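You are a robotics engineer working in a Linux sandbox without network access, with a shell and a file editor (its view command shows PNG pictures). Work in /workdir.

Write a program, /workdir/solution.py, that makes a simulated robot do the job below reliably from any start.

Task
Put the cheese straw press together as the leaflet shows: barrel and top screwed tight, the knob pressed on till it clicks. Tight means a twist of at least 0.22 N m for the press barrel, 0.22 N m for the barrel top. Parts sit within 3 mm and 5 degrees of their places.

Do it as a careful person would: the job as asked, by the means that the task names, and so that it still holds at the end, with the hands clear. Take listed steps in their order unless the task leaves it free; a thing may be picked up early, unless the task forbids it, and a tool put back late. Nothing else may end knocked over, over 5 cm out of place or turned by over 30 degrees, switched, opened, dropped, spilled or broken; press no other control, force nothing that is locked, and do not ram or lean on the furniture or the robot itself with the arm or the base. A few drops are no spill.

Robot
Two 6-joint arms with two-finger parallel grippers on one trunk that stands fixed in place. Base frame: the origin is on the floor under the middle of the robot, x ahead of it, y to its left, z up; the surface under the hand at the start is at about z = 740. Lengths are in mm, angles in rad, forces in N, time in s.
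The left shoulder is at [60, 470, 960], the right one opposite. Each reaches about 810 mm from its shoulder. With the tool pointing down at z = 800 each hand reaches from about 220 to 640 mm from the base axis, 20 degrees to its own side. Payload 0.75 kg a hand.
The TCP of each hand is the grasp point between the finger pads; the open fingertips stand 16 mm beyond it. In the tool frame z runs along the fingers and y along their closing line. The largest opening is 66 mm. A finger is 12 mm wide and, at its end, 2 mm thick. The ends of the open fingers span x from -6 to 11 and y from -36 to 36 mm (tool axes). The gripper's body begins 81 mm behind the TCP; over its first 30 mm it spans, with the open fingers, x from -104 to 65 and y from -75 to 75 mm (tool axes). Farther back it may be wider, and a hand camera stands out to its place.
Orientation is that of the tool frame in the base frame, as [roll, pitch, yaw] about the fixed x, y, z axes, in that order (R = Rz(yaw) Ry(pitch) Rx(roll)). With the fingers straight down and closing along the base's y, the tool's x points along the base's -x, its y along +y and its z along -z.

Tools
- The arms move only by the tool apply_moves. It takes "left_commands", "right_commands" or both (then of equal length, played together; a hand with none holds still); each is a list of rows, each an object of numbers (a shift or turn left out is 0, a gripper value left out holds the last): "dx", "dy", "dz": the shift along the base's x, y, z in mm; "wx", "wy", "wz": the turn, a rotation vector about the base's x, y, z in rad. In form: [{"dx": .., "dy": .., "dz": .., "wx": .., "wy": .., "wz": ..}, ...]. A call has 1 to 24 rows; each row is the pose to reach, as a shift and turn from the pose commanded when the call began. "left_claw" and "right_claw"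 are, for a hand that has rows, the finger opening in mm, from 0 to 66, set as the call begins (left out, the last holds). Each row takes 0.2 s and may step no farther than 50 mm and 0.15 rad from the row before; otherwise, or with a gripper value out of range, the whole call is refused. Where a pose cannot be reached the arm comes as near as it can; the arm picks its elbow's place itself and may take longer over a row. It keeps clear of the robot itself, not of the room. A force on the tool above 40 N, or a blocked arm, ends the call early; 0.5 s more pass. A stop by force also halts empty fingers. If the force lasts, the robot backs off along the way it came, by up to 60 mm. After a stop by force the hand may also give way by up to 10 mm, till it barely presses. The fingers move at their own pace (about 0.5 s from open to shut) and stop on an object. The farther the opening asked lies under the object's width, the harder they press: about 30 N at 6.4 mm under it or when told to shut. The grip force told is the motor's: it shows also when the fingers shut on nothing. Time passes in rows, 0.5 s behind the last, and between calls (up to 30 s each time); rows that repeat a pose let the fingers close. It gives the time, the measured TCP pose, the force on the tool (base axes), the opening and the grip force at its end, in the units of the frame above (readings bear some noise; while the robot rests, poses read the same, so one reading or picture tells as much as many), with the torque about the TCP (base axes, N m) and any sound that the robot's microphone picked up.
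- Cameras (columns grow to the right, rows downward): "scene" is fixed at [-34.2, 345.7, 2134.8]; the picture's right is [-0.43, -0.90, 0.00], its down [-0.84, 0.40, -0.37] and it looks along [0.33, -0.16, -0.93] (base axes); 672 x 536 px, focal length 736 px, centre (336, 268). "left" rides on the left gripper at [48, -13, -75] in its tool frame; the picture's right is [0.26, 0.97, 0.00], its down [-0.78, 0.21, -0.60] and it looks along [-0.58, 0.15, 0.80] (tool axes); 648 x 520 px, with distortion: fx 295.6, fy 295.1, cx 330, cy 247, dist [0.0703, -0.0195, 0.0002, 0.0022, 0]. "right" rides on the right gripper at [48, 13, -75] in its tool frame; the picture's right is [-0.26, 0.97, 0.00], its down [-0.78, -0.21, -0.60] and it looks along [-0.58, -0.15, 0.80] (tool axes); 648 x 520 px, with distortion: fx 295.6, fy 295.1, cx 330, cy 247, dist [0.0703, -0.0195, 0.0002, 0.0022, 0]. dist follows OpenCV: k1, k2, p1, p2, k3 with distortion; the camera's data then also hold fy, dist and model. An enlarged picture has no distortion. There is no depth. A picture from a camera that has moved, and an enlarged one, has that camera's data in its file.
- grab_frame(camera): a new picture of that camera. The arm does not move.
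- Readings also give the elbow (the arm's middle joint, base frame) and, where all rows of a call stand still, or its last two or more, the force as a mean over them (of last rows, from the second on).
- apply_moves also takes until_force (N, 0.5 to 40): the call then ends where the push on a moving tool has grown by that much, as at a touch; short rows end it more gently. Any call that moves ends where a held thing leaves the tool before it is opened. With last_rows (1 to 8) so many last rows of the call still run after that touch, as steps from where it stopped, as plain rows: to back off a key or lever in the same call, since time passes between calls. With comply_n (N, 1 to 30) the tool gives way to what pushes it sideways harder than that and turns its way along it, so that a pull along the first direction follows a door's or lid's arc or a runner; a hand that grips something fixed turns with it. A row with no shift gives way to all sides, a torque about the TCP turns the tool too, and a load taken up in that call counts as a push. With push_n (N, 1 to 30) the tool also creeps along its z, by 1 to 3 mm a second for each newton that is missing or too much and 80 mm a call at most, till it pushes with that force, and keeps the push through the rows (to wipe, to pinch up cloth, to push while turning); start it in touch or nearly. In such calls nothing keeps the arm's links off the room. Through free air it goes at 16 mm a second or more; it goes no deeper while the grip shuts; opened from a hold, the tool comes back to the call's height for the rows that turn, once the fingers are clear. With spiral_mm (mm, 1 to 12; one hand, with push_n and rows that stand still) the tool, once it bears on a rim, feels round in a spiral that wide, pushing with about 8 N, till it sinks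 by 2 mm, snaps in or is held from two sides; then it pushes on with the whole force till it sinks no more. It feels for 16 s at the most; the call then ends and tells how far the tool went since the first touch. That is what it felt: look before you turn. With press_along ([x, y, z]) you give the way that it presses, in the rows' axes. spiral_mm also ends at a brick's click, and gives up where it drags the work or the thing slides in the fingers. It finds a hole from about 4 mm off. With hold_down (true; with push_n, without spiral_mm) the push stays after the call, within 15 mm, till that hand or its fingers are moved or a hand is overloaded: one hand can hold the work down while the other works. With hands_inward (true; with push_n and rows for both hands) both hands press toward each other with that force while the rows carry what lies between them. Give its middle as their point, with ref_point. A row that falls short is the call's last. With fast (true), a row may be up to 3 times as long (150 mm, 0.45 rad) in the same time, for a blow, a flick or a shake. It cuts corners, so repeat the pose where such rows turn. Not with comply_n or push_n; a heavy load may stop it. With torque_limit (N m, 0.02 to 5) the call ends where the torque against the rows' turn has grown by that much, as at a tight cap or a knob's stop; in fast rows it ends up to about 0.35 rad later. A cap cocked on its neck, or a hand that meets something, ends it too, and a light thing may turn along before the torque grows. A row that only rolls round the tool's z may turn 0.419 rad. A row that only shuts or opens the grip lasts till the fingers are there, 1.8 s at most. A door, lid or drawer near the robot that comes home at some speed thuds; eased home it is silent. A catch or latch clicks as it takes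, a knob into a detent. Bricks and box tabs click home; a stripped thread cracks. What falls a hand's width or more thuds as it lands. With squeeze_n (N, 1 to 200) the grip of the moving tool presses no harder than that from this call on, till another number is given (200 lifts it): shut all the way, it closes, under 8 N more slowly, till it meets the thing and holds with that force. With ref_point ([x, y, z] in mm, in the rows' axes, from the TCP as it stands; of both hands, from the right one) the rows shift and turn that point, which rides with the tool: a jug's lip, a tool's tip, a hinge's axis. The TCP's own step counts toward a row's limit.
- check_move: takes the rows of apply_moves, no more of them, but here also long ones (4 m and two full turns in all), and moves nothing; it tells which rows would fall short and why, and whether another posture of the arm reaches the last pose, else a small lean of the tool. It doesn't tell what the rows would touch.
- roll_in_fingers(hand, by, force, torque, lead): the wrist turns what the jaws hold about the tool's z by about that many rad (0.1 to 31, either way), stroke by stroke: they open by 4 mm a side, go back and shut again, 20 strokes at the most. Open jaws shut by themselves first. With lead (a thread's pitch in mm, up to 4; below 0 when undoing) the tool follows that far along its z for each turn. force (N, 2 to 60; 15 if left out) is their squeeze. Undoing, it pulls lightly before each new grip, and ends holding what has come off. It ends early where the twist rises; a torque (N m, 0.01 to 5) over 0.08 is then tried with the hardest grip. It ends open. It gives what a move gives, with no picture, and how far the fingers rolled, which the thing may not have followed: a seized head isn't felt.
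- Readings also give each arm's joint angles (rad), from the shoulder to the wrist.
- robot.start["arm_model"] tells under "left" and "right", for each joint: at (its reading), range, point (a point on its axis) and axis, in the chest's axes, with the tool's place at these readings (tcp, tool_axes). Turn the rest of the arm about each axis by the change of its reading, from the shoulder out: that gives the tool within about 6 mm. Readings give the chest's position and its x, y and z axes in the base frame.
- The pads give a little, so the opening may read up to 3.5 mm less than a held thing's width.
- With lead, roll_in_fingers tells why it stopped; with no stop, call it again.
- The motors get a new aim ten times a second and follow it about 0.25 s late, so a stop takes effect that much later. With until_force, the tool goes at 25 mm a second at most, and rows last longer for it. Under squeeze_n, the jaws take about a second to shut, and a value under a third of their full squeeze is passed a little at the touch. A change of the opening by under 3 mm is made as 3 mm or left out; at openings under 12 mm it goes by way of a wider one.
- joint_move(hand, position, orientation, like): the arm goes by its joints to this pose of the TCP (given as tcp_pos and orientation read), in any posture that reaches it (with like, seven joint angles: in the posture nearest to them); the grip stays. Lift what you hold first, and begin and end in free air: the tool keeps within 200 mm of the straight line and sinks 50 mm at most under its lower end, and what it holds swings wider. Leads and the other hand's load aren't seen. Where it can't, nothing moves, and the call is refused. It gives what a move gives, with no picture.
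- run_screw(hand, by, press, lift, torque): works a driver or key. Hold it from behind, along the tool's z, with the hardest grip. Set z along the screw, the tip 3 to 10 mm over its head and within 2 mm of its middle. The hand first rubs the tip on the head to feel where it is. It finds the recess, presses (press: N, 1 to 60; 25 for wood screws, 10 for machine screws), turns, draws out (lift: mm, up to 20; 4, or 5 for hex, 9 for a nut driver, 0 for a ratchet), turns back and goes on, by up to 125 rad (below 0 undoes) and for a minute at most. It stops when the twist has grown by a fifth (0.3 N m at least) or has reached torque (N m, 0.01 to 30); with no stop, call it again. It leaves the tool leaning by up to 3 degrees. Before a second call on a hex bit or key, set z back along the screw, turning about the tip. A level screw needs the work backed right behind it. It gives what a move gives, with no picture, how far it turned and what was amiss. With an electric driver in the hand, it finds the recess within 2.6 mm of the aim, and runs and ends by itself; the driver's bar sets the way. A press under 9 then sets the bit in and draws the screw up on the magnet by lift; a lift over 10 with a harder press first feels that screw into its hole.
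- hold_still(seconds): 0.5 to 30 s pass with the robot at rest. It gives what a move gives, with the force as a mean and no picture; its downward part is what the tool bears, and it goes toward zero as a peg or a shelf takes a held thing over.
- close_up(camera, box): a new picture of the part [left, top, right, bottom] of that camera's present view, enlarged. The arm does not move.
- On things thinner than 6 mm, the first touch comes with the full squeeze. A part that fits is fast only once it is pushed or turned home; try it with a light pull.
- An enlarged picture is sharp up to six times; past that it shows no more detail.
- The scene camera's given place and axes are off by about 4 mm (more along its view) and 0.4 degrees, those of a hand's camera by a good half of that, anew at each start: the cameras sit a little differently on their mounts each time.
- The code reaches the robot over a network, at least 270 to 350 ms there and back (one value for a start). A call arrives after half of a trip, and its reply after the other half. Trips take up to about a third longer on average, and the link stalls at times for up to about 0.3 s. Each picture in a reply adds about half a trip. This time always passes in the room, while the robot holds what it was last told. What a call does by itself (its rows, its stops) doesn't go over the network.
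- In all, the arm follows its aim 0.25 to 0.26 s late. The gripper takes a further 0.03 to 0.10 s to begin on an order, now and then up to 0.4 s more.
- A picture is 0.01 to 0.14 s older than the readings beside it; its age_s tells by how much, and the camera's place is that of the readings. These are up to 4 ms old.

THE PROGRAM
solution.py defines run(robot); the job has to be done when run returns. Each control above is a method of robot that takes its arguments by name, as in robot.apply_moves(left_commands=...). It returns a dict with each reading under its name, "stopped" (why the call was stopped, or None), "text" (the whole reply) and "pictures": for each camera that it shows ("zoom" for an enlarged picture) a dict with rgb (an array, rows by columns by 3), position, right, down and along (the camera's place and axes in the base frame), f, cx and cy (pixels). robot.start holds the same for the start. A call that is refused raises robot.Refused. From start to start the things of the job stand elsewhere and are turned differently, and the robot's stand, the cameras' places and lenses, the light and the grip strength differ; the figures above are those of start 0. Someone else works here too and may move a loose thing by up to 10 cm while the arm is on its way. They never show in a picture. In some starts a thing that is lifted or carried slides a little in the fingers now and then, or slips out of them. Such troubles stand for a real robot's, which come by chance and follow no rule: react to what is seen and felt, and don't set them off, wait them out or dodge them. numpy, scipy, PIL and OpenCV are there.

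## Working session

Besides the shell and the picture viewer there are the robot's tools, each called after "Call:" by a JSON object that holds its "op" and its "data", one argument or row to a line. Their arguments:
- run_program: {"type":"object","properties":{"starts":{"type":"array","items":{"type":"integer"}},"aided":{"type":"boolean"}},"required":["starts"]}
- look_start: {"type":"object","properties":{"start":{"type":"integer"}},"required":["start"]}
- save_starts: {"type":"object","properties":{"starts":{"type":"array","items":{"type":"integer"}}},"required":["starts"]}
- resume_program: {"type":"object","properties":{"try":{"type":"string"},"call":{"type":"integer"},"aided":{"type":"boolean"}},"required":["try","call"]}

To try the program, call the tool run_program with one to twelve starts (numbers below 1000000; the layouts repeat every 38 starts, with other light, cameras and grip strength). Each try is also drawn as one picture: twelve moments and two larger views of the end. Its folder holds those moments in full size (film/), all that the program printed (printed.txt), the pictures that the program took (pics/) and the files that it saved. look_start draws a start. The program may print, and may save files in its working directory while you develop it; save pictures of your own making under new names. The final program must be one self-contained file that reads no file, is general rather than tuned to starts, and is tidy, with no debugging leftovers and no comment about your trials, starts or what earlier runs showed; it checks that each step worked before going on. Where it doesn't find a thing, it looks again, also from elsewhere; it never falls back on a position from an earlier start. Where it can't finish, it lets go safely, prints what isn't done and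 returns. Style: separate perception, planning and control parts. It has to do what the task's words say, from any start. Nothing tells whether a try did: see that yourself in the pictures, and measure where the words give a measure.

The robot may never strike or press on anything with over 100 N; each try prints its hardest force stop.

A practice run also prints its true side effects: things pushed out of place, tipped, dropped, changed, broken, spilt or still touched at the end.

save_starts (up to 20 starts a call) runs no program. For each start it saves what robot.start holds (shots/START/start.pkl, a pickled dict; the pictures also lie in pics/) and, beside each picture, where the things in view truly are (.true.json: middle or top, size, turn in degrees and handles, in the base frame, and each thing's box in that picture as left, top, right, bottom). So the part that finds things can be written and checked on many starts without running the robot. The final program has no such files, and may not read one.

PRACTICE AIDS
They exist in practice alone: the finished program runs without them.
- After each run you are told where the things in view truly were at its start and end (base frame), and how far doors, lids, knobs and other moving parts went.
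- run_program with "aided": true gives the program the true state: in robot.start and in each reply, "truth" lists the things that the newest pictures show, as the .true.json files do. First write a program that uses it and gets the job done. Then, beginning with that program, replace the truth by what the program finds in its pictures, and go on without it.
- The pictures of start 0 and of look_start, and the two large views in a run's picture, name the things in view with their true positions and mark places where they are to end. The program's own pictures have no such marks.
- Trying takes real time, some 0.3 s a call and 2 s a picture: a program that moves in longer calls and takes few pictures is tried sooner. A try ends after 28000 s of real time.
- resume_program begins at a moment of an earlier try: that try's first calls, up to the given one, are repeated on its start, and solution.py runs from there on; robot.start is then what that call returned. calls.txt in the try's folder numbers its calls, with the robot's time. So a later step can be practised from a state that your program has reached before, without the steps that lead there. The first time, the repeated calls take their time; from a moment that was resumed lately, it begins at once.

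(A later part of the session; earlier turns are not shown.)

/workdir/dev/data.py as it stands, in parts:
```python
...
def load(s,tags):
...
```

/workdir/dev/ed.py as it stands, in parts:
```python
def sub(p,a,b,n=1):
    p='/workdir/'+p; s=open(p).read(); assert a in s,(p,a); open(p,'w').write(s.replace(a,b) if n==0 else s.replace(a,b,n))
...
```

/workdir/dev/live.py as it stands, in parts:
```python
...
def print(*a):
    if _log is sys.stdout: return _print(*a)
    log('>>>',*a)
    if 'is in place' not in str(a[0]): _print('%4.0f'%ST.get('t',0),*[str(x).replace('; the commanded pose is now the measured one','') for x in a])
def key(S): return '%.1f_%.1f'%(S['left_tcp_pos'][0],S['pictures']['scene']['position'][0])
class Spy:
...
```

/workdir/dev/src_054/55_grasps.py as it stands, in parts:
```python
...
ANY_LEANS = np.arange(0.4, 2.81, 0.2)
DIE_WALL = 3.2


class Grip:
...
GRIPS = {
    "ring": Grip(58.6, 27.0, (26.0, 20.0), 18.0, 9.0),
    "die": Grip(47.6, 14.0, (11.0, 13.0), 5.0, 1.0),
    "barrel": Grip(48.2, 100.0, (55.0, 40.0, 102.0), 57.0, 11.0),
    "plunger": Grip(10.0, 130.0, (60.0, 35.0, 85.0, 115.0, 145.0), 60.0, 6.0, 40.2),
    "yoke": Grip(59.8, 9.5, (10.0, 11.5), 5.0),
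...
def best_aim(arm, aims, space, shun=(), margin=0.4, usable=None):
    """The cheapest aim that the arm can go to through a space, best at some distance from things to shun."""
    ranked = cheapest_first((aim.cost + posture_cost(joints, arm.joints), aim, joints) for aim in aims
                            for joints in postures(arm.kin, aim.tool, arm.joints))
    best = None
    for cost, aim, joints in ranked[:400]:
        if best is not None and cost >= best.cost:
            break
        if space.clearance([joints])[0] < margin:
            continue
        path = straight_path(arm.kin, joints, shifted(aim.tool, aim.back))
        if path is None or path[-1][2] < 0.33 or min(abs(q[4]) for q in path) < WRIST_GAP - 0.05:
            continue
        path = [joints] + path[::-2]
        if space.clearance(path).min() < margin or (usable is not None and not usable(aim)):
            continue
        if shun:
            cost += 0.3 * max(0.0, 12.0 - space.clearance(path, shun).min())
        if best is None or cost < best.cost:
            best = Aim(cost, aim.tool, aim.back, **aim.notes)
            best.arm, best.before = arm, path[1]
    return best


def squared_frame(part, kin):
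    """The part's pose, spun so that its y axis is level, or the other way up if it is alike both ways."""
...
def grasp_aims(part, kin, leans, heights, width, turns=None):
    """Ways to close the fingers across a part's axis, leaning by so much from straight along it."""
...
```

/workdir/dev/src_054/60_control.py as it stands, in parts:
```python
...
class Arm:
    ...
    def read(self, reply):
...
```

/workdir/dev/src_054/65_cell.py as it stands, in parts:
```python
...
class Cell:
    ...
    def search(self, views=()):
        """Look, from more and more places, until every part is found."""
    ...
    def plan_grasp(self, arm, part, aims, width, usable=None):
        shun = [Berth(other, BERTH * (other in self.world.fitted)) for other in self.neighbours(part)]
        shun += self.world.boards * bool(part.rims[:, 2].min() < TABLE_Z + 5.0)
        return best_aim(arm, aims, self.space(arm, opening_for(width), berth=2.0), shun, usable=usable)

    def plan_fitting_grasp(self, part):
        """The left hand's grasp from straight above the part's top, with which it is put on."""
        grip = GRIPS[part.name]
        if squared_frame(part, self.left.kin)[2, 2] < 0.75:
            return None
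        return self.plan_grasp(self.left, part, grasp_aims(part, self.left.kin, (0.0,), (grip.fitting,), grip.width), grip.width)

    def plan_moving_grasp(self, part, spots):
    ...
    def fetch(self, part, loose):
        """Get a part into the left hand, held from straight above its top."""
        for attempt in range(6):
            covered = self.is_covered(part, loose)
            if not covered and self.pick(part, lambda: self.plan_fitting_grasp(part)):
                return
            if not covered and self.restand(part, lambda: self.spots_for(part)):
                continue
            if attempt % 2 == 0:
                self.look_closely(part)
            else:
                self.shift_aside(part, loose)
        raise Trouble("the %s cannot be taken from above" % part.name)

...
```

View /tmp/s.png

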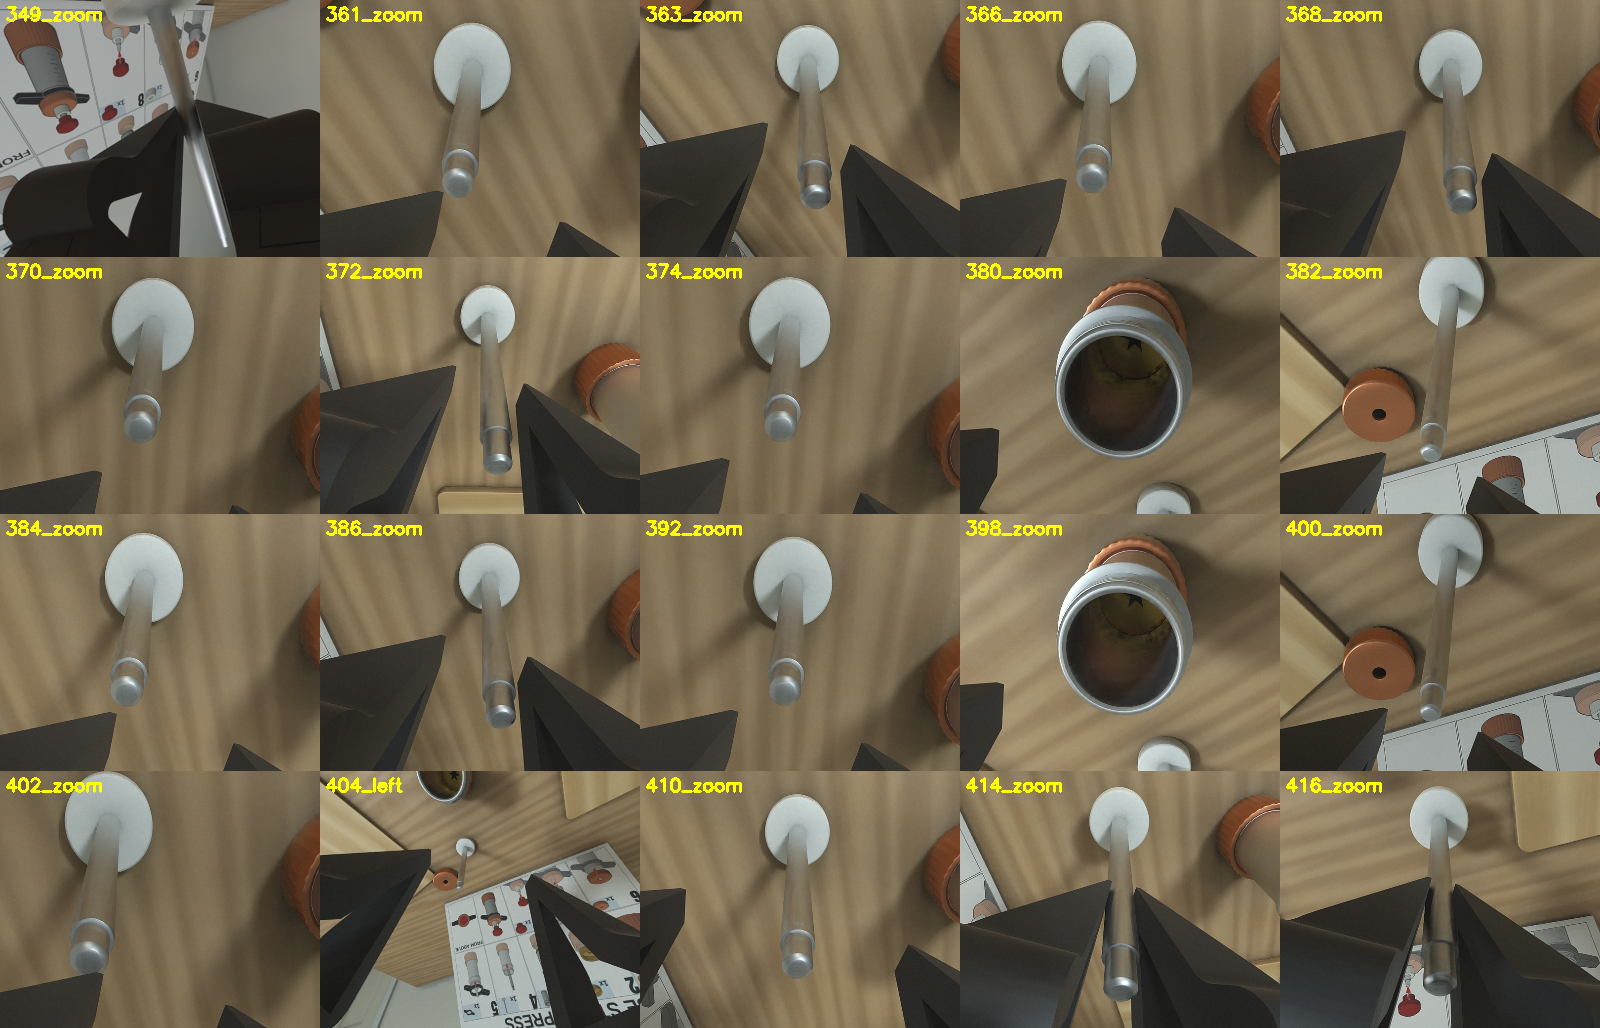

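```bash
cd /workdir; cat src/60_control.py; grep -n "^def refit" -A32 src/45_finding.py; grep -n "^def is_still_there" -A12 src/45_finding.py; ls -t dev/cal | head
```

```text
# ======================================================================================
# Control: the arms
# ======================================================================================

ROW_KEYS = ("dx", "dy", "dz", "wx", "wy", "wz")
STIFFNESS = np.array([43.0, 265.0, 227.0, 10.4, 37.0, 10.4])
JOINT_SCATTER = np.array([0.001, 0.003, 0.002, 0.0015, 0.0015, 0.0015])
AIM_DRIFT = np.array([0.6] * 3 + [0.0015] * 3)
FAST, BRISK, SLOW, CREEP = (40.0, 0.125), (22.0, 0.08), (8.0, 0.04), (2.0, 0.012)


class Arm:
    """One arm's readings and its aim, which has to lead the soft joints by their sag and friction."""

    def __init__(self, rig, hand):
        self.rig, self.hand = rig, hand
        self.nominal = Kinematics(rig.robot.start, hand)
        self.kin = Kinematics(rig.robot.start, hand)
        self.held = self.hold = self.resting = None
        self.wide = self.width = 66.0
        self.friction_trim = np.zeros(6)
        self.read(rig.robot.start)
        self.lose_aim()

    def read(self, reply):
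        rough = np.array(reply[self.hand + "_joint angles"])[Kinematics.REAL_JOINTS]
        read = pose(reply[self.hand + "_tcp_pos"], from_rpy(reply[self.hand + "_orientation"]))
        weight = np.array([0.01] * 3 + [1.0] * 3)
        self.joints = rough + np.linalg.lstsq(
            np.vstack([self.nominal.jacobian(rough) * weight[:, None], np.eye(6)]),
            np.concatenate([difference(self.nominal.forward(rough), read) * weight, np.zeros(6)]), rcond=None)[0]
        self.force = np.array(reply.get(self.hand + "_mean force", reply[self.hand + "_ft_force"]))
        self.torque = np.array(reply[self.hand + "_torque"])
        self.opening = reply[self.hand + "_opening"]
        if self.held is not None:
            self.held.frame = self.tool @ self.hold

    @property
    def tool(self):
        return self.kin.forward(self.joints)

    def body(self, joints):
        return np.vstack(arm_balls(self.kin, joints, hand_balls(self.hand, self.opening)))

    def lose_aim(self):
        """After a stop the aim is known only as far as the readings tell."""
        self.aim = self.joints + self.lead(self.joints, np.zeros(6))
        self.doubt = np.diag([12.0] * 3 + [0.03] * 3) ** 2

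    def lead(self, joints, direction):
        """How far the aim has to lie ahead of joints that move in this direction."""
        load = self.kin.weight_torques(joints)
        sag = np.array([0.0, -0.005 - 0.0026 * load[1], -0.0055, -0.012 * load[3], 0.0015 - 0.011 * load[4], 0.0])
        friction = np.array([0.0025, 0.006 + 0.002 * abs(load[1]), 0.0075, 0.0028, 0.0036, 0.0028])
        return sag + (friction + self.friction_trim) * direction

    def strain(self, joints, force, point=None):
        """The further lead with which the tool pushes with a force (N) at a point."""
        return self.kin.jacobian(joints, point)[:3].T @ np.asarray(force, float) / 1000.0 / STIFFNESS

    def send(self, aims, claw=None):
        """Play aims as rows, with more rows where a step is too long."""
        poses = [self.nominal.forward(self.aim)]
        steps = [self.aim]
        for aim in aims:
            step = difference(poses[-1], self.nominal.forward(aim))
            count = int(max(norm(step[:3]) / 47.0, norm(step[3:]) / 0.145)) + 1
            steps += list(np.linspace(steps[-1], aim, count + 1)[1:])
            poses += [self.nominal.forward(q) for q in steps[-count:]]
        options = {} if claw is None else {self.hand + "_claw": float(np.clip(claw, 0.0, 66.0))}
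        for first in range(0, len(steps) - 1, 24):
            rows = [dict(zip(ROW_KEYS, map(float, difference(poses[first], p)))) for p in poses[first + 1:first + 25]]
            self.command("apply_moves", steps[first + len(rows)], **{self.hand + "_commands": rows}, **options)

    def command(self, tool, aim, **arguments):
        """Make a call that is to end at an aim, and check that it got there."""
        reply = self.rig.call(tool, **arguments)
        if reply["stopped"] or "out of reach" in reply["text"]:
            self.lose_aim()
            if "now the measured one" in reply["text"]:
                self.aim = self.joints.copy()
            raise Trouble("the %s hand was stopped: %s" % (self.hand, reply["stopped"] or "a row fell short"))
        self.aim = aim

    def pace_path(self, path, pace):
        """Joints along a path, one for each row, gathering and losing speed gently."""
        poses = [self.nominal.forward(q) for q in path]
        steps = [difference(a, b) for a, b in zip(poses, poses[1:])]
        cost = [max(norm(s[:3]) / pace[0], norm(s[3:]) / pace[1], np.abs(b - a).max() / (1.5 * pace[1]), 1e-6)
                for s, a, b in zip(steps, path, path[1:])]
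        along = np.concatenate([[0.0], np.cumsum(cost)])
        for count in itertools.count(1):
            speeds = np.minimum(1.0, np.minimum(0.5 * np.arange(1, count + 1), 0.3 * np.arange(count, 0, -1)))
            if speeds.sum() >= along[-1]:
                marks = np.cumsum(speeds) * along[-1] / speeds.sum()
                return np.array([np.interp(marks, along, column) for column in np.array(path).T]).T

    def follow(self, path, pace=FAST, claw=None, rest=2, free=True, push=None):
        """Take the joints along a path from where they are; in free air, learn from where they end."""
        begin = self.joints
        rows = self.pace_path([begin] + list(path), pace)
        direction, turning_point, aims = np.zeros(6), begin.copy(), []
        for joints in rows:
            moved = joints - turning_point
            fresh = np.abs(moved) > 0.0015
            direction[fresh] = np.sign(moved[fresh])
            turning_point[fresh] = joints[fresh]
            aims.append(joints + self.lead(joints, direction) + (0.0 if push is None else self.strain(joints, push)))
        self.send(aims + aims[-1:] * rest, claw)
        if free and rest > 0:
            if norm((self.kin.forward(rows[-1]) - self.tool)[:3, 3]) > 8.0 and norm(self.force) > 16.0:
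                raise Trouble("the %s hand has met something" % self.hand)
            self.learn(rows[-1] - self.joints, direction, np.ptp(np.vstack([begin, rows]), axis=0))

    def traverse(self, path, claw):
        """Follow a route; rows cannot be relied on where the wrist is nearly straight, so go by the joints there."""
        straight = [k for k, joints in enumerate(path[:-1]) if abs(joints[4]) < STRAIGHT_WRIST]
        if straight:
            self.follow(path[:straight[0]], claw=claw, rest=0)
            path = path[straight[0]:]
            with contextlib.suppress(Refusal):
                beyond = straight[-1] + 1 - straight[0]
                aim = path[beyond] + self.lead(path[beyond], np.sign(path[beyond] - self.joints))
                tool = self.nominal.forward(aim)
                self.command("joint_move", aim, hand=self.hand, position=tool[:3, 3].tolist(), orientation=to_rpy(tool),
                             like=np.insert(aim, 2, 0.0).tolist())
                path = path[beyond:]
        self.follow(path, claw=claw, rest=3)

    def learn(self, shortfall, direction, travel):
        """Book what the joints fell short by on the aim, and a little of it on their friction."""
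        self.doubt += np.diag(AIM_DRIFT * (0.15 + min(travel.max() / 0.3, 1.0))) ** 2
        jacobian = self.nominal.jacobian(self.joints)
        inverted = np.linalg.pinv(jacobian, 1e-5)
        doubt = inverted @ self.doubt @ inverted.T
        gain = doubt @ np.linalg.inv(doubt + np.diag(np.where(travel > 0.012, JOINT_SCATTER, 4.0 * JOINT_SCATTER)) ** 2)
        self.aim = self.aim - gain @ shortfall
        self.doubt = jacobian @ (doubt - gain @ doubt) @ jacobian.T
        left_over = np.clip(shortfall - gain @ shortfall, -0.004, 0.004)
        self.friction_trim = np.clip(self.friction_trim + 0.2 * (travel > 0.012) * direction * left_over, -0.002, 0.004)

    def joints_for(self, tool, near):
        joints = self.kin.solve(tool, near)
        if joints is None:
            raise Trouble("the place is beyond the %s hand's reach" % self.hand)
        return joints

    def straight(self, *goals):
        """Joints along straight ways from pose to pose."""
        path = [self.joints]
        for goal in goals:
            piece = straight_path(self.kin, path[-1], goal)
            if piece is None:
                raise Trouble("the %s hand cannot go straight on from here" % self.hand)
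            path += piece
        return path[1:]

    def glide(self, goal, pace=BRISK, **options):
        self.follow(self.straight(goal), pace, **options)

    def line_up(self, goal, way, tolerance=0.8):
        """Come to a pose along a way, again from a little back until the readings agree with it."""
        self.follow(self.straight(shifted(goal, -12.0 * way), goal), BRISK)
        for _ in range(3):
            error = (goal - self.tool)[:3, 3]
            if norm(np.cross(error, way)) < tolerance and abs(error @ way) < 2.0:
                break
            self.doubt += np.diag(1.5 * AIM_DRIFT) ** 2
            self.follow(self.straight(shifted(goal, -10.0 * way), goal), SLOW)

    def advance(self, goal, way, beyond=0.0, pace=SLOW):
        """Go on to a pose, aiming beyond it, where something may be in the way; tells by how much it fell short."""
        self.glide(shifted(goal, beyond * way), pace, free=False)
        return float((goal - self.tool)[:3, 3] @ way)

    def bear_down(self, goals, force):
        """Play poses, one a row, while the push downwards goes over to a force (N) as it is read."""
        joints = self.joints
        slack = self.aim - joints - self.lead(joints, np.zeros(6))
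        unit_push = self.strain(joints, -UP)
        jacobian = self.kin.jacobian(joints)
        present = jacobian[2] @ slack / (jacobian[2] @ unit_push)
        wanted = present + force - self.force[2]
        aims = []
        for goal, push in zip(goals, np.linspace(present, wanted, len(goals) + 1)[1:]):
            joints = self.joints_for(shifted(goal, UP * (self.tool[2, 3] - goal[2, 3])), joints)
            aims.append(joints + self.lead(joints, np.zeros(6)) + push * unit_push)
        self.send(aims + aims[-1:] * 2)

    def feel_in(self, goal):
        """Feel round for the way down to a pose, pressing lightly; tells whether the tool got lower."""
        for radius in (1.5, 2.5, 3.5, 4.5):
            level = shifted(goal, UP * (self.tool[2, 3] - goal[2, 3]))
            circle = [shifted(level, radius * heading(turn)) for turn in np.linspace(0.0, 2 * math.pi, 9)]
            self.follow(self.straight(*circle, level), CREEP, free=False, push=-3.0 * UP)
            if self.advance(goal, -UP, 2.0) < 3.0:
                return True
        return False

    def set_claw(self, opening):
        """Open or shut the fingers while the arm stays where it is, without strain."""
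        rows = 3 + int(abs(self.opening - opening) / 25.0)
        self.send([self.joints + self.lead(self.joints, np.zeros(6))] * rows, opening)

    def grip(self, width):
        """Shut the fingers; tells whether they met something of this width."""
        self.set_claw(0.0)
        for _ in range(2):
            if self.opening > width + 1.5:
                self.set_claw(0.0)
        return width - 4.5 < self.opening < width + 2.0

    def let_go(self):
        self.held = None
        self.set_claw(self.wide)
        if self.opening < self.wide - 3.0:
            self.set_claw(self.wide)


class Rig:
    """The link to the robot: its arms, its cameras and its microphone."""

    def __init__(self, robot):
        self.robot = robot
        self.arms = {hand: Arm(self, hand) for hand in HANDS}
        self.scene_error = np.eye(4)
        self.reply = robot.start
        self.wood = {}
        self.sounds = []

    def call(self, tool, **arguments):
        try:
            self.reply = getattr(self.robot, tool)(**arguments)
        except self.robot.Refused as reason:
            raise Refusal("%s was refused: %s" % (tool, reason)) from None
        for arm in self.arms.values():
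            arm.read(self.reply)
        self.sounds += [line for line in self.reply["text"].splitlines() if line.startswith("heard")]
        return self.reply

    def camera_frame(self, camera):
        if camera == "scene":
            return picture_pose(self.robot.start["pictures"]["scene"]) @ self.scene_error
        return self.arms[camera].tool @ self.arms[camera].kin.mount

    def look(self, camera, points=None, margin=0.0):
        """A picture, enlarged to take in just these points and a margin (mm) round them."""
        lens = self.robot.start["pictures"][camera]
        if points is None:
            picture = undistorted(self.robot.grab_frame(camera=camera)["pictures"][camera])
        else:
            box = zoom_box(lens, transform(inverse(self.camera_frame(camera)), np.atleast_2d(points)), margin)
            picture = self.robot.close_up(camera=camera, box=box)["pictures"]["zoom"]
        if camera == "scene":
            view = View(picture, camera)
            view.frame = view.read_frame @ self.scene_error
        else:
            arm = self.arms[camera]
            view = View(picture, camera, arm.nominal, arm.joints)
            place_view(view, arm.kin)
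            cover_fingers(view, arm.opening)
        view.wood = self.wood.get(camera)
        return view




326:def refit(part, views, world, screens=()):
327-    """A closer fit of a loose part that is about where it was; None if the views do not show it there."""
328-    lowest = part.rims[:, 2].min()
329-    floor = min(world.floors(part.middle, 1e3), key=lambda z: abs(z - lowest)) if lowest < TABLE_Z + 22.0 else None
330-    fits = [Fit(part, views, pose_spread(5.0, tilt, 0.1), screens, floor=floor).settle(ROUGH_REACHES) for tilt in (0.03, 0.1)]
331-    fits += fits_at(part.shape, part.at(part.shape.bulk), part.shape.rests, views, world, screens)
332-    fit = best_fit([fit for fit in fits if not world.is_sunk(fit.part)] or fits)
333-    if merit(fit) < 0.28 or (fit.score < 0.42 and norm(fit.part.middle - part.middle) > 6.0):
334-        return None
335-    if part.name == "plunger" and fit.part.tilt > 1.0 and abs(fit.part.tilt - part.shape.lying) > 0.03:
336-        fit = lowered(fit, world)
337-    if part.name == "die":
338-        height, worth = star_height(fit.part.frame, views[-1], np.arange(-4.0, 17.0))
339-        if worth > 0.25 and height > part.shape.height / 2.0:
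340-            fit = Fit(Part(part.shape, fit.part.turned_over), views, pose_spread(1.0, 0.03), screens, floor=fit.floor)
341-    return finished(fit)
342-
343-
344-def is_still_there(part, view, screens):
345-    fit = Fit(part, [view], pose_spread(2.0, 0.05, 0.05), screens).settle(ROUGH_REACHES[4:])
346-    return merit(fit) > 0.28 and norm(fit.part.at(part.shape.bulk) - part.at(part.shape.bulk)) < 5.0
347-
348-
349-def fit_upright(part, view, screens, reach, rise=0.7, lean=0.003):
350-    """The fit of a part that stands within a reach of its pose, about as high and as straight."""
351-    found = part
352-    for far, step in ((reach, 3.0), (6.0, 1.5)) if reach > 20.0 else ((reach, 1.5),):
353-        moved = [Part(screen.shape, shifted(screen.frame, found.middle - part.middle)) for screen in screens]
354-        found = slide_onto(found, [view], level_shifts(far, step), step, moved)[1]
355-    return finished(Fit(found, [view], pose_spread([2.0, 2.0, rise], lean, 0.05), moved).settle(ROUGH_REACHES[3:]))
356-
357-
358-def fit_on_axis(shape, foot, heights, view, screens):
344:def is_still_there(part, view, screens):
345-    fit = Fit(part, [view], pose_spread(2.0, 0.05, 0.05), screens).settle(ROUGH_REACHES[4:])
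346-    return merit(fit) > 0.28 and norm(fit.part.at(part.shape.bulk) - part.at(part.shape.bulk)) < 5.0
347-
348-
349-def fit_upright(part, view, screens, reach, rise=0.7, lean=0.003):
350-    """The fit of a part that stands within a reach of its pose, about as high and as straight."""
351-    found = part
352-    for far, step in ((reach, 3.0), (6.0, 1.5)) if reach > 20.0 else ((reach, 1.5),):
353-        moved = [Part(screen.shape, shifted(screen.frame, found.middle - part.middle)) for screen in screens]
354-        found = slide_onto(found, [view], level_shifts(far, step), step, moved)[1]
355-    return finished(Fit(found, [view], pose_spread([2.0, 2.0, rise], lean, 0.05), moved).settle(ROUGH_REACHES[3:]))
356-
280.0_128.8.pkl
334.1_-346.5.pkl
321.0_143.3.pkl
335.0_-220.7.pkl
360.3_-14.4.pkl
320.9_-57.7.pkl
342.2_10.8.pkl
326.4_-43.9.pkl
356.1_107.9.pkl
315.4_185.5.pkl
```

```bash
cd /workdir; cat > /tmp/el.py <<'E'
import glob,re,numpy as np
rows=[]
for f in sorted(glob.glob('runs/0[45]*/log.txt')):
    if int(f[5:8])<47: continue
    L=open(f).read().split('\n'); seq=[]
    for i,l in enumerate(L):
        m=re.search(r'plan_(fitting|moving|any)_grasp (\w+) (left|right) ([\d.]+) \[.*?\] \[(.*?)\]',l)
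        if m: seq.append((m[1],m[2],m[3],float(m[5].split()[2])))
        elif 'still' in l and seq:
            n=sum(1 for s in seq); rows.append((seq[-1][3],n,seq[-1][:3],f[5:-8],l.split()[0])); seq=[]
a=np.array([(r[0],r[1]) for r in rows])
for lo,hi in ((0.25,.35),(.35,.45),(.45,.55),(.55,.65),(.65,.85),(.85,3)):
    m=(a[:,0]>lo)&(a[:,0]<=hi); print(lo,hi,m.sum(),np.bincount(a[m,1].astype(int)))
for r in rows:
    if r[0]<0.55: print(r)
E
python /tmp/el.py
```

```text
0.25 0.35 2 [0 0 1 0 1]
0.35 0.45 1 [0 0 1]
0.45 0.55 2 [0 0 2]
0.55 0.65 5 [0 0 5]
0.65 0.85 27 [ 0  0 23  0  3  1]
0.85 3 564 [  0   0 535  15  12   0   1   0   0   0   0   0   0   0   0   0   0   0
   0   0   1]
(0.5, 2, ('moving', 'ring', 'left'), '047_start87', '65')
(0.3, 4, ('moving', 'plunger', 'left'), '048_start93', '710')
(0.4, 2, ('fitting', 'plunger', 'left'), '049_start25', '646')
(0.5, 2, ('moving', 'ring', 'left'), '051_start125', '231')
(0.3, 2, ('fitting', 'plunger', 'left'), '051_start131', '666')
```

```bash
cd /workdir; cat > dev/stub_replay.py <<'E'
import sys; sys.path.insert(0,'/workdir/dev')
import live
from live import *
def run(robot):
    spy=Spy(robot); S=pickle.load(open('/workdir/dev/cal/%s'%open('/workdir/dev/key.txt').read().strip(),'rb'))
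    live._print(robot.start['text'][:700])
    for k in ('left_tcp_pos','left_joint angles'): live._print(robot.start[k])
E
cat > dev/probe2.py <<'E'
def run(robot):
    print(robot.start["text"][:330])
E
cp dev/probe2.py solution.py
```

```text
(no output)
```

Call:
{"op": "resume_program", "data": {
  "try": "054_start31",
  "call": 322
}}

```text
start 31: the program ran to its end; ended at 747 s after 0 calls; force stops 0; side effects: none; picture: runs/060_start31/film.png
truly, at the start (base frame, mm): press foot ring middle [395.0, 115.0, 758.0], turned -92.0 degrees; star die middle [525.0, 259.0, 752.0], turned -169.0 degrees; plunger middle [644.0, -107.0, 753.0], turned 72.0 degrees; finger yoke middle [308.0, 305.0, 755.0], turned 55.0 degrees; stop collar middle [277.0, 33.0, 749.0], turned -105.0 degrees; press barrel middle [435.0, 223.0, 795.0], turned -97.0 degrees; barrel top middle [530.0, -14.0, 754.0], turned -51.0 degrees; palm knob middle [460.0, -168.0, 765.0], turned 180.0 degrees; maple board middle [388.0, -177.0, 745.0], turned -80.0 degrees; maple board middle [403.0, 407.0, 745.0], turned -92.0 degrees; leaflet middle [715.0, 127.0, 873.0], turned -95.0 degrees
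truly, at the end (base frame, mm): press foot ring middle [379.0, 125.0, 758.0], turned -177.0 degrees; star die middle [379.0, 125.0, 759.0], turned 24.0 degrees; plunger middle [487.0, 74.0, 822.0], turned -152.0 degrees; finger yoke middle [308.0, 305.0, 755.0], turned 55.0 degrees; stop collar middle [277.0, 33.0, 749.0], turned -105.0 degrees; press barrel middle [379.0, 125.0, 820.0], turned 158.0 degrees; barrel top middle [530.0, -14.0, 754.0], turned -51.0 degrees; palm knob middle [460.0, -168.0, 765.0], turned 180.0 degrees; leaflet middle [715.0, 127.0, 873.0], turned -95.0 degrees; maple board middle [388.0, -177.0, 745.0], turned -80.0 degrees; maple board middle [403.0, 407.0, 745.0], turned -92.0 degrees
time: 747.1
left_tcp_pos: [485.0, 64.6, 955.0]
left_orientation: [-3.055, 0.007, -1.86]
left_ft_force: [-3.3, 2.3, -0.8]
left_mean force: [-3.22, 3.06, -0.58]
left_torque: [0.06, 0.11, -0.02]
left_opening: 25.7
left_finger_force: 0.1
left_joint angles: [0.778, 0.983, 0.0, 0.328, -0.047, 1.758, 2.047]
left_elbow: [261.1, 272.0, 1
```

```bash
cd /workdir; python - <<'E'
import sys; sys.path.insert(0,'dev')
from ed import sub
sub('src/55_grasps.py','''        if shun:
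            cost += 0.3''','''        cost += 15.0 * max(0.0, BENT_ELBOW - path[1][2])
        if shun:
            cost += 0.3''')
sub('src/55_grasps.py','DIE_WALL = 3.2\n','DIE_WALL = 3.2\nBENT_ELBOW = 0.47\n')
sub('src/65_cell.py','''    def plan_fitting_grasp(self, part):
        """The left hand's grasp from straight above the part's top, with which it is put on."""
        grip = GRIPS[part.name]
        if squared_frame(part, self.left.kin)[2, 2] < 0.75:
            return None
        return self.plan_grasp(self.left, part, grasp_aims(part, self.left.kin, (0.0,), (grip.fitting,), grip.width), grip.width)
''','''    def plan_fitting_grasp(self, part, may_stretch):
        """The left hand's grasp from straight above the part's top, with which it is put on."""
        arm, grip = self.left, GRIPS[part.name]
        if squared_frame(part, arm.kin)[2, 2] < 0.75:
            return None
        plan = self.plan_grasp(arm, part, grasp_aims(part, arm.kin, (0.0,), (grip.fitting,), grip.width), grip.width)
        return plan if plan is not None and (may_stretch or plan.before[2] > BENT_ELBOW) else None
''')
sub('src/65_cell.py','''        """Get a part into the left hand, held from straight above its top."""
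''','''        """Get a part into the left hand, held from straight above its top; a stretched arm is the last resort."""
''')
sub('src/65_cell.py','self.plan_fitting_grasp(part)):','self.plan_fitting_grasp(part, attempt > 2)):')
E
python dev/build.py /tmp/cand.py; python dev/unused.py /tmp/cand.py; diff dev/built_054.py /tmp/cand.py; cp dev/stub.py solution.py
```

```text
/tmp/cand.py 3032 lines
long []
1063a1064,1075
> def farthest_edge(views, right, left):
>     """How far ahead the last sharp line lies that the hands see right across the table; it shows against any floor."""
>     grid, half = table_grid(TABLE_Z, (160.0, right + 20.0), (400.0, left - 20.0)), np.array([7.0, 0.0, 0.0])
>     step = np.zeros(grid.shape[:2])
>     for view in views:
>         if view.camera != "scene":
>             change = np.linalg.norm(shades_at(view, grid + half, 1.5) - shades_at(view, grid - half, 1.5), axis=-1)
>             step = np.maximum(step, change * (view.sees(grid + half) & view.sees(grid - half)))
>     lines = np.sum(step > 0.11, axis=1) > 0.65 * np.maximum(np.sum(step > 0.0, axis=1), 200.0 / MAP_STEP)
>     return grid[lines, 0, 0].max(initial=0.0) - half[0]
> 
> 
1073c1085
<     return np.array([front, right]), np.array([x[-1], left])
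---
>     return np.array([max(front, farthest_edge(views, right, left)), right]), np.array([x[-1], left])
1602a1615
> BENT_ELBOW = 0.47
1660a1674
>         cost += 15.0 * max(0.0, BENT_ELBOW - path[1][2])
2289c2303
<     def plan_fitting_grasp(self, part):
---
>     def plan_fitting_grasp(self, part, may_stretch):
2291,2292c2305,2306
<         grip = GRIPS[part.name]
<         if squared_frame(part, self.left.kin)[2, 2] < 0.75:
---
>         arm, grip = self.left, GRIPS[part.name]
>         if squared_frame(part, arm.kin)[2, 2] < 0.75:
2294c2308,2309
<         return self.plan_grasp(self.left, part, grasp_aims(part, self.left.kin, (0.0,), (grip.fitting,), grip.width), grip.width)
---
>         plan = self.plan_grasp(arm, part, grasp_aims(part, arm.kin, (0.0,), (grip.fitting,), grip.width), grip.width)
>         return plan if plan is not None and (may_stretch or plan.before[2] > BENT_ELBOW) else None
2504c2519
<         """Get a part into the left hand, held from straight above its top."""
---
>         """Get a part into the left hand, held from straight above its top; a stretched arm is the last resort."""
2507c2522
<             if not covered and self.pick(part, lambda: self.plan_fitting_grasp(part)):
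---
>             if not covered and self.pick(part, lambda: self.plan_fitting_grasp(part, attempt > 2)):
```

Call:
{"op": "run_program", "data": {
  "starts": [63,169,107,154,159,74,165,66,67,68,70,72],
  "aided": true
}}

```text
start 63: the program ran to its end; ended at 1216 s after 564 calls; force stops 0; side effects: none; picture: runs/061_start63/film.png
truly, at the start (base frame, mm): press foot ring middle [425.0, 190.0, 758.0], turned -116.0 degrees; star die middle [459.0, 648.0, 756.0], turned 31.0 degrees; plunger middle [535.0, 165.0, 822.0], turned -121.0 degrees; finger yoke middle [321.0, 547.0, 755.0], turned -44.0 degrees; stop collar middle [319.0, -90.0, 759.0], turned -140.0 degrees; press barrel middle [551.0, 361.0, 766.0], turned 11.0 degrees; barrel top middle [567.0, -162.0, 756.0], turned 76.0 degrees; palm knob middle [562.0, 71.0, 755.0], turned 133.0 degrees; maple board middle [411.0, -73.0, 745.0], turned -78.0 degrees
truly, at the end (base frame, mm): press foot ring middle [400.0, 191.0, 758.0], turned 164.0 degrees; plunger middle [399.0, 191.0, 837.0], turned 9.0 degrees; finger yoke middle [400.0, 191.0, 858.0], turned -38.0 degrees; stop collar middle [399.0, 191.0, 889.0], turned -127.0 degrees; press barrel middle [400.0, 191.0, 820.0], turned -42.0 degrees; barrel top middle [400.0, 191.0, 871.0], turned 170.0 degrees; palm knob middle [399.0, 191.0, 923.0], turned 117.0 degrees; maple board middle [432.0, 524.0, 745.0], turned -74.0 degrees
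 621 The barrel is tight at 0.46 N m.
1039 The top is tight at 0.41 N m.
1211 The press is put together.
1216 cpu 43 calls 564 MB 238

start 169: the program ran to its end; ended at 1154 s after 533 calls; force stops 0; side effects: none; picture: runs/061_start169/film.png
truly, at the start (base frame, mm): press foot ring middle [421.0, 280.0, 758.0], turned -57.0 degrees; star die middle [329.0, 642.0, 756.0], turned -86.0 degrees; plunger middle [289.0, -54.0, 832.0], turned -13.0 degrees; finger yoke middle [519.0, 518.0, 755.0], turned -134.0 degrees; stop collar middle [536.0, 124.0, 754.0], turned -114.0 degrees; press barrel middle [460.0, 739.0, 805.0], turned -74.0 degrees; barrel top middle [531.0, 358.0, 748.0], turned -1.0 degrees; palm knob middle [360.0, 120.0, 765.0], turned 108.0 degrees; maple board middle [439.0, 6.0, 745.0], turned -102.0 degrees; maple board middle [427.0, 626.0, 745.0], turned -80.0 degrees; leaflet middle [755.0, 318.0, 873.0], turned -86.0 degrees
truly, at the end (base frame, mm): press foot ring middle [328.0, 212.0, 758.0], turned -131.0 degrees; plunger middle [329.0, 212.0, 837.0], turned 16.0 degrees; finger yoke middle [328.0, 212.0, 858.0], turned 157.0 degrees; stop collar middle [329.0, 213.0, 889.0], turned -56.0 degrees; press barrel middle [328.0, 212.0, 820.0], turned 144.0 degrees; barrel top middle [328.0, 212.0, 871.0], turned -34.0 degrees; palm knob middle [329.0, 212.0, 923.0], turned 113.0 degrees; maple board middle [427.0, 626.0, 745.0], turned -80.0 degrees
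 619 The barrel is tight at 0.41 N m.
 655 Trouble with the plunger: the left hand was stopped: stopped in row 6 (left hand): the held thing left the tool.
1049 The top is tight at 0.35 N m.
1149 The press is put together.
1154 cpu 58 calls 533 MB 234

start 107: the program ran to its end; ended at 1229 s after 533 calls; force stops 0; side effects: none; picture: runs/061_start107/film.png
truly, at the start (base frame, mm): press foot ring middle [395.0, 115.0, 758.0], turned -92.0 degrees; star die middle [525.0, 259.0, 752.0], turned -169.0 degrees; plunger middle [644.0, -107.0, 753.0], turned 72.0 degrees; finger yoke middle [308.0, 305.0, 755.0], turned 55.0 degrees; stop collar middle [277.0, 33.0, 749.0], turned -105.0 degrees; press barrel middle [435.0, 223.0, 795.0], turned -97.0 degrees; barrel top middle [530.0, -14.0, 754.0], turned -51.0 degrees; palm knob middle [460.0, -168.0, 765.0], turned 180.0 degrees; maple board middle [388.0, -177.0, 745.0], turned -80.0 degrees
truly, at the end (base frame, mm): press foot ring middle [371.0, 112.0, 758.0], turned 172.0 degrees; star die middle [371.0, 113.0, 759.0], turned 4.0 degrees; plunger middle [371.0, 112.0, 837.0], turned -149.0 degrees; finger yoke middle [370.0, 112.0, 858.0], turned 151.0 degrees; stop collar middle [370.0, 112.0, 889.0], turned -47.0 degrees; press barrel middle [371.0, 112.0, 820.0], turned 147.0 degrees; barrel top middle [371.0, 112.0, 871.0], turned -165.0 degrees; palm knob middle [371.0, 112.0, 923.0], turned -154.0 degrees; maple board middle [403.0, 407.0, 745.0], turned -92.0 degrees
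 544 The barrel is tight at 0.44 N m.
1052 The top is tight at 0.37 N m.
1223 The press is put together.
1228 cpu 50 calls 533 MB 240

start 154: the program ran to its end; ended at 1342 s after 612 calls; force stops 0; side effects: none; picture: runs/061_start154/film.png
truly, at the start (base frame, mm): press foot ring middle [534.0, 206.0, 758.0], turned -104.0 degrees; star die middle [377.0, 172.0, 746.0], turned -8.0 degrees; plunger middle [541.0, -223.0, 832.0], turned -149.0 degrees; finger yoke middle [376.0, 312.0, 745.0], turned 147.0 degrees; stop collar middle [311.0, -107.0, 759.0], turned 122.0 degrees; press barrel middle [609.0, 396.0, 805.0], turned 44.0 degrees; barrel top middle [593.0, 94.0, 748.0], turned 69.0 degrees; palm knob middle [369.0, 18.0, 765.0], turned -80.0 degrees; maple board middle [458.0, -104.0, 745.0], turned -93.0 degrees; maple board middle [509.0, 448.0, 745.0], turned -106.0 degrees
truly, at the end (base frame, mm): press foot ring middle [462.0, 152.0, 758.0], turned 155.0 degrees; star die middle [462.0, 152.0, 759.0], turned -55.0 degrees; plunger middle [462.0, 151.0, 837.0], turned -98.0 degrees; finger yoke middle [462.0, 151.0, 858.0], turned 137.0 degrees; stop collar middle [462.0, 151.0, 889.0], turned -136.0 degrees; press barrel middle [462.0, 152.0, 820.0], turned -85.0 degrees; barrel top middle [462.0, 152.0, 871.0], turned 136.0 degrees; palm knob middle [462.0, 151.0, 923.0], turned -63.0 degrees; maple board middle [509.0, 448.0, 745.0], turned -106.0 degrees
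 677 The barrel is tight at 0.42 N m.
1169 The top is tight at 0.40 N m.
1336 The press is put together.
1342 cpu 56 calls 612 MB 243

start 159: the program ran to its end; ended at 1351 s after 613 calls; force stops 0; side effects: none; picture: runs/061_start159/film.png
truly, at the start (base frame, mm): press foot ring middle [513.0, 159.0, 758.0], turned -95.0 degrees; star die middle [440.0, 332.0, 746.0], turned 9.0 degrees; plunger middle [616.0, -89.0, 832.0], turned 97.0 degrees; finger yoke middle [541.0, 462.0, 755.0], turned 19.0 degrees; stop collar middle [338.0, -143.0, 759.0], turned 7.0 degrees; press barrel middle [426.0, 637.0, 805.0], turned 30.0 degrees; barrel top middle [615.0, -236.0, 756.0], turned -51.0 degrees; palm knob middle [660.0, 59.0, 755.0], turned -64.0 degrees; maple board middle [478.0, -113.0, 745.0], turned -88.0 degrees
truly, at the end (base frame, mm): press foot ring middle [435.0, 139.0, 758.0], turned -157.0 degrees; finger yoke middle [436.0, 139.0, 858.0], turned -43.0 degrees; stop collar middle [436.0, 140.0, 889.0], turned 82.0 degrees; press barrel middle [435.0, 139.0, 820.0], turned -99.0 degrees; barrel top middle [435.0, 139.0, 871.0], turned 58.0 degrees; palm knob middle [436.0, 139.0, 923.0], turned -176.0 degrees; maple board middle [526.0, 525.0, 745.0], turned -90.0 degrees
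 635 The barrel is tight at 0.40 N m.
1140 The top is tight at 0.37 N m.
1279 Trouble with the knob: the left hand has met something.
1346 The press is put together.
1351 cpu 47 calls 613 MB 238

start 74: the program ran to its end; ended at 1284 s after 592 calls; force stops 0; side effects: none; picture: runs/061_start74/film.png
truly, at the start (base frame, mm): press foot ring middle [439.0, 68.0, 758.0], turned -92.0 degrees; star die middle [531.0, 362.0, 754.0], turned -31.0 degrees; plunger middle [230.0, -72.0, 822.0], turned -44.0 degrees; finger yoke middle [546.0, 68.0, 745.0], turned -87.0 degrees; stop collar middle [566.0, -195.0, 749.0], turned 2.0 degrees; press barrel middle [453.0, 482.0, 805.0], turned -168.0 degrees; barrel top middle [351.0, -82.0, 757.0], turned 146.0 degrees; palm knob middle [471.0, -48.0, 755.0], turned -49.0 degrees; maple board middle [374.0, -214.0, 745.0], turned -87.0 degrees; maple board middle [374.0, 380.0, 745.0], turned -92.0 degrees; leaflet middle [727.0, 111.0, 873.0], turned -83.0 degrees
truly, at the end (base frame, mm): press foot ring middle [367.0, 206.0, 758.0], turned -123.0 degrees; star die middle [368.0, 206.0, 759.0], turned -146.0 degrees; plunger middle [367.0, 206.0, 837.0], turned 16.0 degrees; finger yoke middle [368.0, 206.0, 858.0], turned 162.0 degrees; stop collar middle [367.0, 206.0, 889.0], turned 81.0 degrees; press barrel middle [367.0, 206.0, 820.0], turned 106.0 degrees; barrel top middle [367.0, 206.0, 871.0], turned 116.0 degrees; palm knob middle [367.0, 206.0, 923.0], turned 103.0 degrees; maple board middle [374.0, 380.0, 745.0], turned -92.0 degrees
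 613 The barrel is tight at 0.34 N m.
1077 The top is tight at 0.36 N m.
1279 The press is put together.
1283 cpu 49 calls 592 MB 240

start 165: the program ran to its end; ended at 1307 s after 596 calls; force stops 0; side effects: none; picture: runs/061_start165/film.png
truly, at the start (base frame, mm): press foot ring middle [435.0, 250.0, 758.0], turned -93.0 degrees; star die middle [331.0, 196.0, 746.0], turned -75.0 degrees; plunger middle [391.0, -289.0, 753.0], turned 136.0 degrees; finger yoke middle [462.0, 660.0, 755.0], turned -177.0 degrees; stop collar middle [443.0, 83.0, 749.0], turned -126.0 degrees; press barrel middle [340.0, 338.0, 795.0], turned 148.0 degrees; barrel top middle [548.0, 267.0, 748.0], turned 43.0 degrees; palm knob middle [417.0, 144.0, 755.0], turned -34.0 degrees; maple board middle [439.0, -57.0, 745.0], turned -93.0 degrees; maple board middle [410.0, 579.0, 745.0], turned -78.0 degrees
truly, at the end (base frame, mm): press foot ring middle [413.0, 172.0, 758.0], turned -176.0 degrees; star die middle [413.0, 172.0, 759.0], turned -146.0 degrees; finger yoke middle [413.0, 172.0, 858.0], turned 140.0 degrees; stop collar middle [413.0, 172.0, 889.0], turned -40.0 degrees; press barrel middle [413.0, 172.0, 820.0], turned 52.0 degrees; barrel top middle [413.0, 172.0, 871.0], turned -10.0 degrees; palm knob middle [413.0, 172.0, 923.0], turned -31.0 degrees; maple board middle [410.0, 579.0, 745.0], turned -78.0 degrees
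 679 The barrel is tight at 0.36 N m.
1130 The top is tight at 0.34 N m.
1301 The press is put together.
1306 cpu 49 calls 596 MB 238

start 66: the program ran to its end; ended at 1324 s after 615 calls; force stops 0; side effects: none; picture: runs/061_start66/film.png
truly, at the start (base frame, mm): press foot ring middle [539.0, 172.0, 758.0], turned -105.0 degrees; star die middle [393.0, 199.0, 746.0], turned -1.0 degrees; plunger middle [448.0, -209.0, 832.0], turned 76.0 degrees; finger yoke middle [553.0, 304.0, 751.0], turned -102.0 degrees; stop collar middle [654.0, 141.0, 749.0], turned -179.0 degrees; press barrel middle [640.0, 572.0, 805.0], turned -50.0 degrees; barrel top middle [466.0, 16.0, 758.0], turned 62.0 degrees; palm knob middle [403.0, 115.0, 755.0], turned -19.0 degrees; maple board middle [495.0, -108.0, 745.0], turned -96.0 degrees; maple board middle [512.0, 503.0, 745.0], turned -111.0 degrees
truly, at the end (base frame, mm): press foot ring middle [453.0, 143.0, 758.0], turned -177.0 degrees; star die middle [453.0, 143.0, 759.0], turned -65.0 degrees; plunger middle [453.0, 144.0, 837.0], turned 120.0 degrees; finger yoke middle [453.0, 144.0, 858.0], turned -41.0 degrees; stop collar middle [453.0, 143.0, 889.0], turned -69.0 degrees; press barrel middle [453.0, 143.0, 820.0], turned -171.0 degrees; barrel top middle [453.0, 143.0, 871.0], turned 125.0 degrees; palm knob middle [453.0, 144.0, 923.0], turned -13.0 degrees; maple board middle [512.0, 503.0, 745.0], turned -111.0 degrees
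 702 The barrel is tight at 0.34 N m.
1182 The top is tight at 0.33 N m.
1318 The press is put together.
1323 cpu 53 calls 615 MB 239

start 67: the program ran to its end; ended at 1117 s after 514 calls; force stops 0; side effects: none; picture: runs/061_start67/film.png
truly, at the start (base frame, mm): press foot ring middle [453.0, 149.0, 758.0], turned -62.0 degrees; star die middle [463.0, 547.0, 756.0], turned -165.0 degrees; plunger middle [605.0, 90.0, 822.0], turned 79.0 degrees; finger yoke middle [357.0, 588.0, 755.0], turned -70.0 degrees; stop collar middle [313.0, 50.0, 749.0], turned 46.0 degrees; press barrel middle [551.0, 409.0, 805.0], turned 177.0 degrees; barrel top middle [548.0, 14.0, 757.0], turned 91.0 degrees; palm knob middle [320.0, 128.0, 755.0], turned 34.0 degrees; maple board middle [456.0, -114.0, 745.0], turned -92.0 degrees; maple board middle [468.0, 469.0, 745.0], turned -89.0 degrees
truly, at the end (base frame, mm): press foot ring middle [444.0, 158.0, 758.0], turned -105.0 degrees; plunger middle [444.0, 158.0, 837.0], turned -165.0 degrees; finger yoke middle [443.0, 158.0, 858.0], turned -39.0 degrees; stop collar middle [444.0, 158.0, 889.0], turned 67.0 degrees; press barrel middle [444.0, 158.0, 820.0], turned 96.0 degrees; barrel top middle [444.0, 158.0, 871.0], turned 157.0 degrees; palm knob middle [444.0, 158.0, 923.0], turned 85.0 degrees; maple board middle [468.0, 469.0, 745.0], turned -89.0 degrees
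 555 The barrel is tight at 0.40 N m.
 999 The top is tight at 0.35 N m.
1112 The press is put together.
1117 cpu 41 calls 514 MB 233

start 68: the program ran to its end; ended at 1313 s after 597 calls; force stops 0; side effects: none; picture: runs/061_start68/film.png
truly, at the start (base frame, mm): press foot ring middle [409.0, 9.0, 758.0], turned -68.0 degrees; star die middle [548.0, 240.0, 756.0], turned 155.0 degrees; plunger middle [345.0, -79.0, 822.0], turned 153.0 degrees; finger yoke middle [322.0, 284.0, 755.0], turned -18.0 degrees; stop collar middle [389.0, -135.0, 749.0], turned 12.0 degrees; press barrel middle [455.0, 264.0, 805.0], turned -35.0 degrees; barrel top middle [567.0, -180.0, 748.0], turned -58.0 degrees; palm knob middle [254.0, -185.0, 765.0], turned -91.0 degrees; maple board middle [374.0, -308.0, 745.0], turned -97.0 degrees; maple board middle [405.0, 258.0, 745.0], turned -86.0 degrees
truly, at the end (base frame, mm): press foot ring middle [353.0, 88.0, 758.0], turned -136.0 degrees; star die middle [354.0, 88.0, 759.0], turned 26.0 degrees; plunger middle [353.0, 88.0, 837.0], turned 177.0 degrees; finger yoke middle [354.0, 88.0, 858.0], turned -28.0 degrees; stop collar middle [353.0, 88.0, 889.0], turned -167.0 degrees; press barrel middle [353.0, 88.0, 820.0], turned -136.0 degrees; barrel top middle [353.0, 88.0, 871.0], turned 14.0 degrees; palm knob middle [353.0, 88.0, 923.0], turned 78.0 degrees; maple board middle [405.0, 258.0, 745.0], turned -86.0 degrees
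 628 The barrel is tight at 0.37 N m.
1101 The top is tight at 0.33 N m.
1308 The press is put together.
1313 cpu 52 calls 597 MB 239

start 70: the program ran to its end; ended at 1142 s after 521 calls; force stops 0; side effects: none; picture: runs/061_start70/film.png
truly, at the start (base frame, mm): press foot ring middle [480.0, 257.0, 758.0], turned -72.0 degrees; star die middle [337.0, 395.0, 746.0], turned 149.0 degrees; plunger middle [337.0, 180.0, 822.0], turned -174.0 degrees; finger yoke middle [455.0, 457.0, 751.0], turned 16.0 degrees; stop collar middle [545.0, -68.0, 759.0], turned -121.0 degrees; press barrel middle [568.0, 633.0, 805.0], turned -4.0 degrees; barrel top middle [344.0, 65.0, 758.0], turned 119.0 degrees; palm knob middle [351.0, 290.0, 755.0], turned 61.0 degrees; maple board middle [444.0, -14.0, 745.0], turned -97.0 degrees; maple board middle [422.0, 602.0, 745.0], turned -95.0 degrees
truly, at the end (base frame, mm): press foot ring middle [403.0, 185.0, 758.0], turned -144.0 degrees; star die middle [402.0, 185.0, 759.0], turned 64.0 degrees; plunger middle [403.0, 185.0, 837.0], turned -165.0 degrees; finger yoke middle [404.0, 185.0, 858.0], turned -17.0 degrees; stop collar middle [402.0, 185.0, 889.0], turned -86.0 degrees; press barrel middle [403.0, 185.0, 820.0], turned -129.0 degrees; barrel top middle [403.0, 185.0, 871.0], turned 129.0 degrees; palm knob middle [403.0, 185.0, 923.0], turned -108.0 degrees; maple board middle [422.0, 602.0, 745.0], turned -95.0 degrees
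 633 The barrel is tight at 0.38 N m.
 979 The top is tight at 0.40 N m.
1136 The press is put together.
1141 cpu 50 calls 521 MB 245

start 72: the program ran to its end; ended at 1328 s after 598 calls; force stops 0; side effects: none; picture: runs/061_start72/film.png
truly, at the start (base frame, mm): press foot ring middle [464.0, 170.0, 758.0], turned -99.0 degrees; star die middle [621.0, 427.0, 753.0], turned -41.0 degrees; plunger middle [409.0, -403.0, 753.0], turned -174.0 degrees; finger yoke middle [433.0, 544.0, 755.0], turned -33.0 degrees; stop collar middle [427.0, 58.0, 749.0], turned 9.0 degrees; press barrel middle [523.0, 264.0, 795.0], turned -119.0 degrees; barrel top middle [554.0, 16.0, 748.0], turned 125.0 degrees; palm knob middle [348.0, -35.0, 765.0], turned -122.0 degrees; maple board middle [461.0, 439.0, 745.0], turned -89.0 degrees; maple board middle [445.0, -155.0, 745.0], turned -90.0 degrees; leaflet middle [799.0, 147.0, 873.0], turned -96.0 degrees
truly, at the end (base frame, mm): press foot ring middle [404.0, 151.0, 758.0], turned -159.0 degrees; star die middle [404.0, 151.0, 759.0], turned 109.0 degrees; finger yoke middle [404.0, 151.0, 858.0], turned -18.0 degrees; stop collar middle [404.0, 152.0, 889.0], turned 14.0 degrees; press barrel middle [404.0, 151.0, 820.0], turned 160.0 degrees; barrel top middle [404.0, 151.0, 871.0], turned 110.0 degrees; palm knob middle [404.0, 151.0, 923.0], turned -115.0 degrees; maple board middle [461.0, 440.0, 745.0], turned -88.0 degrees
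 669 The barrel is tight at 0.44 N m.
 767 Trouble with the plunger: the left hand has met something.
1222 The top is tight at 0.36 N m.
1323 The press is put together.
1328 cpu 50 calls 598 MB 235
```

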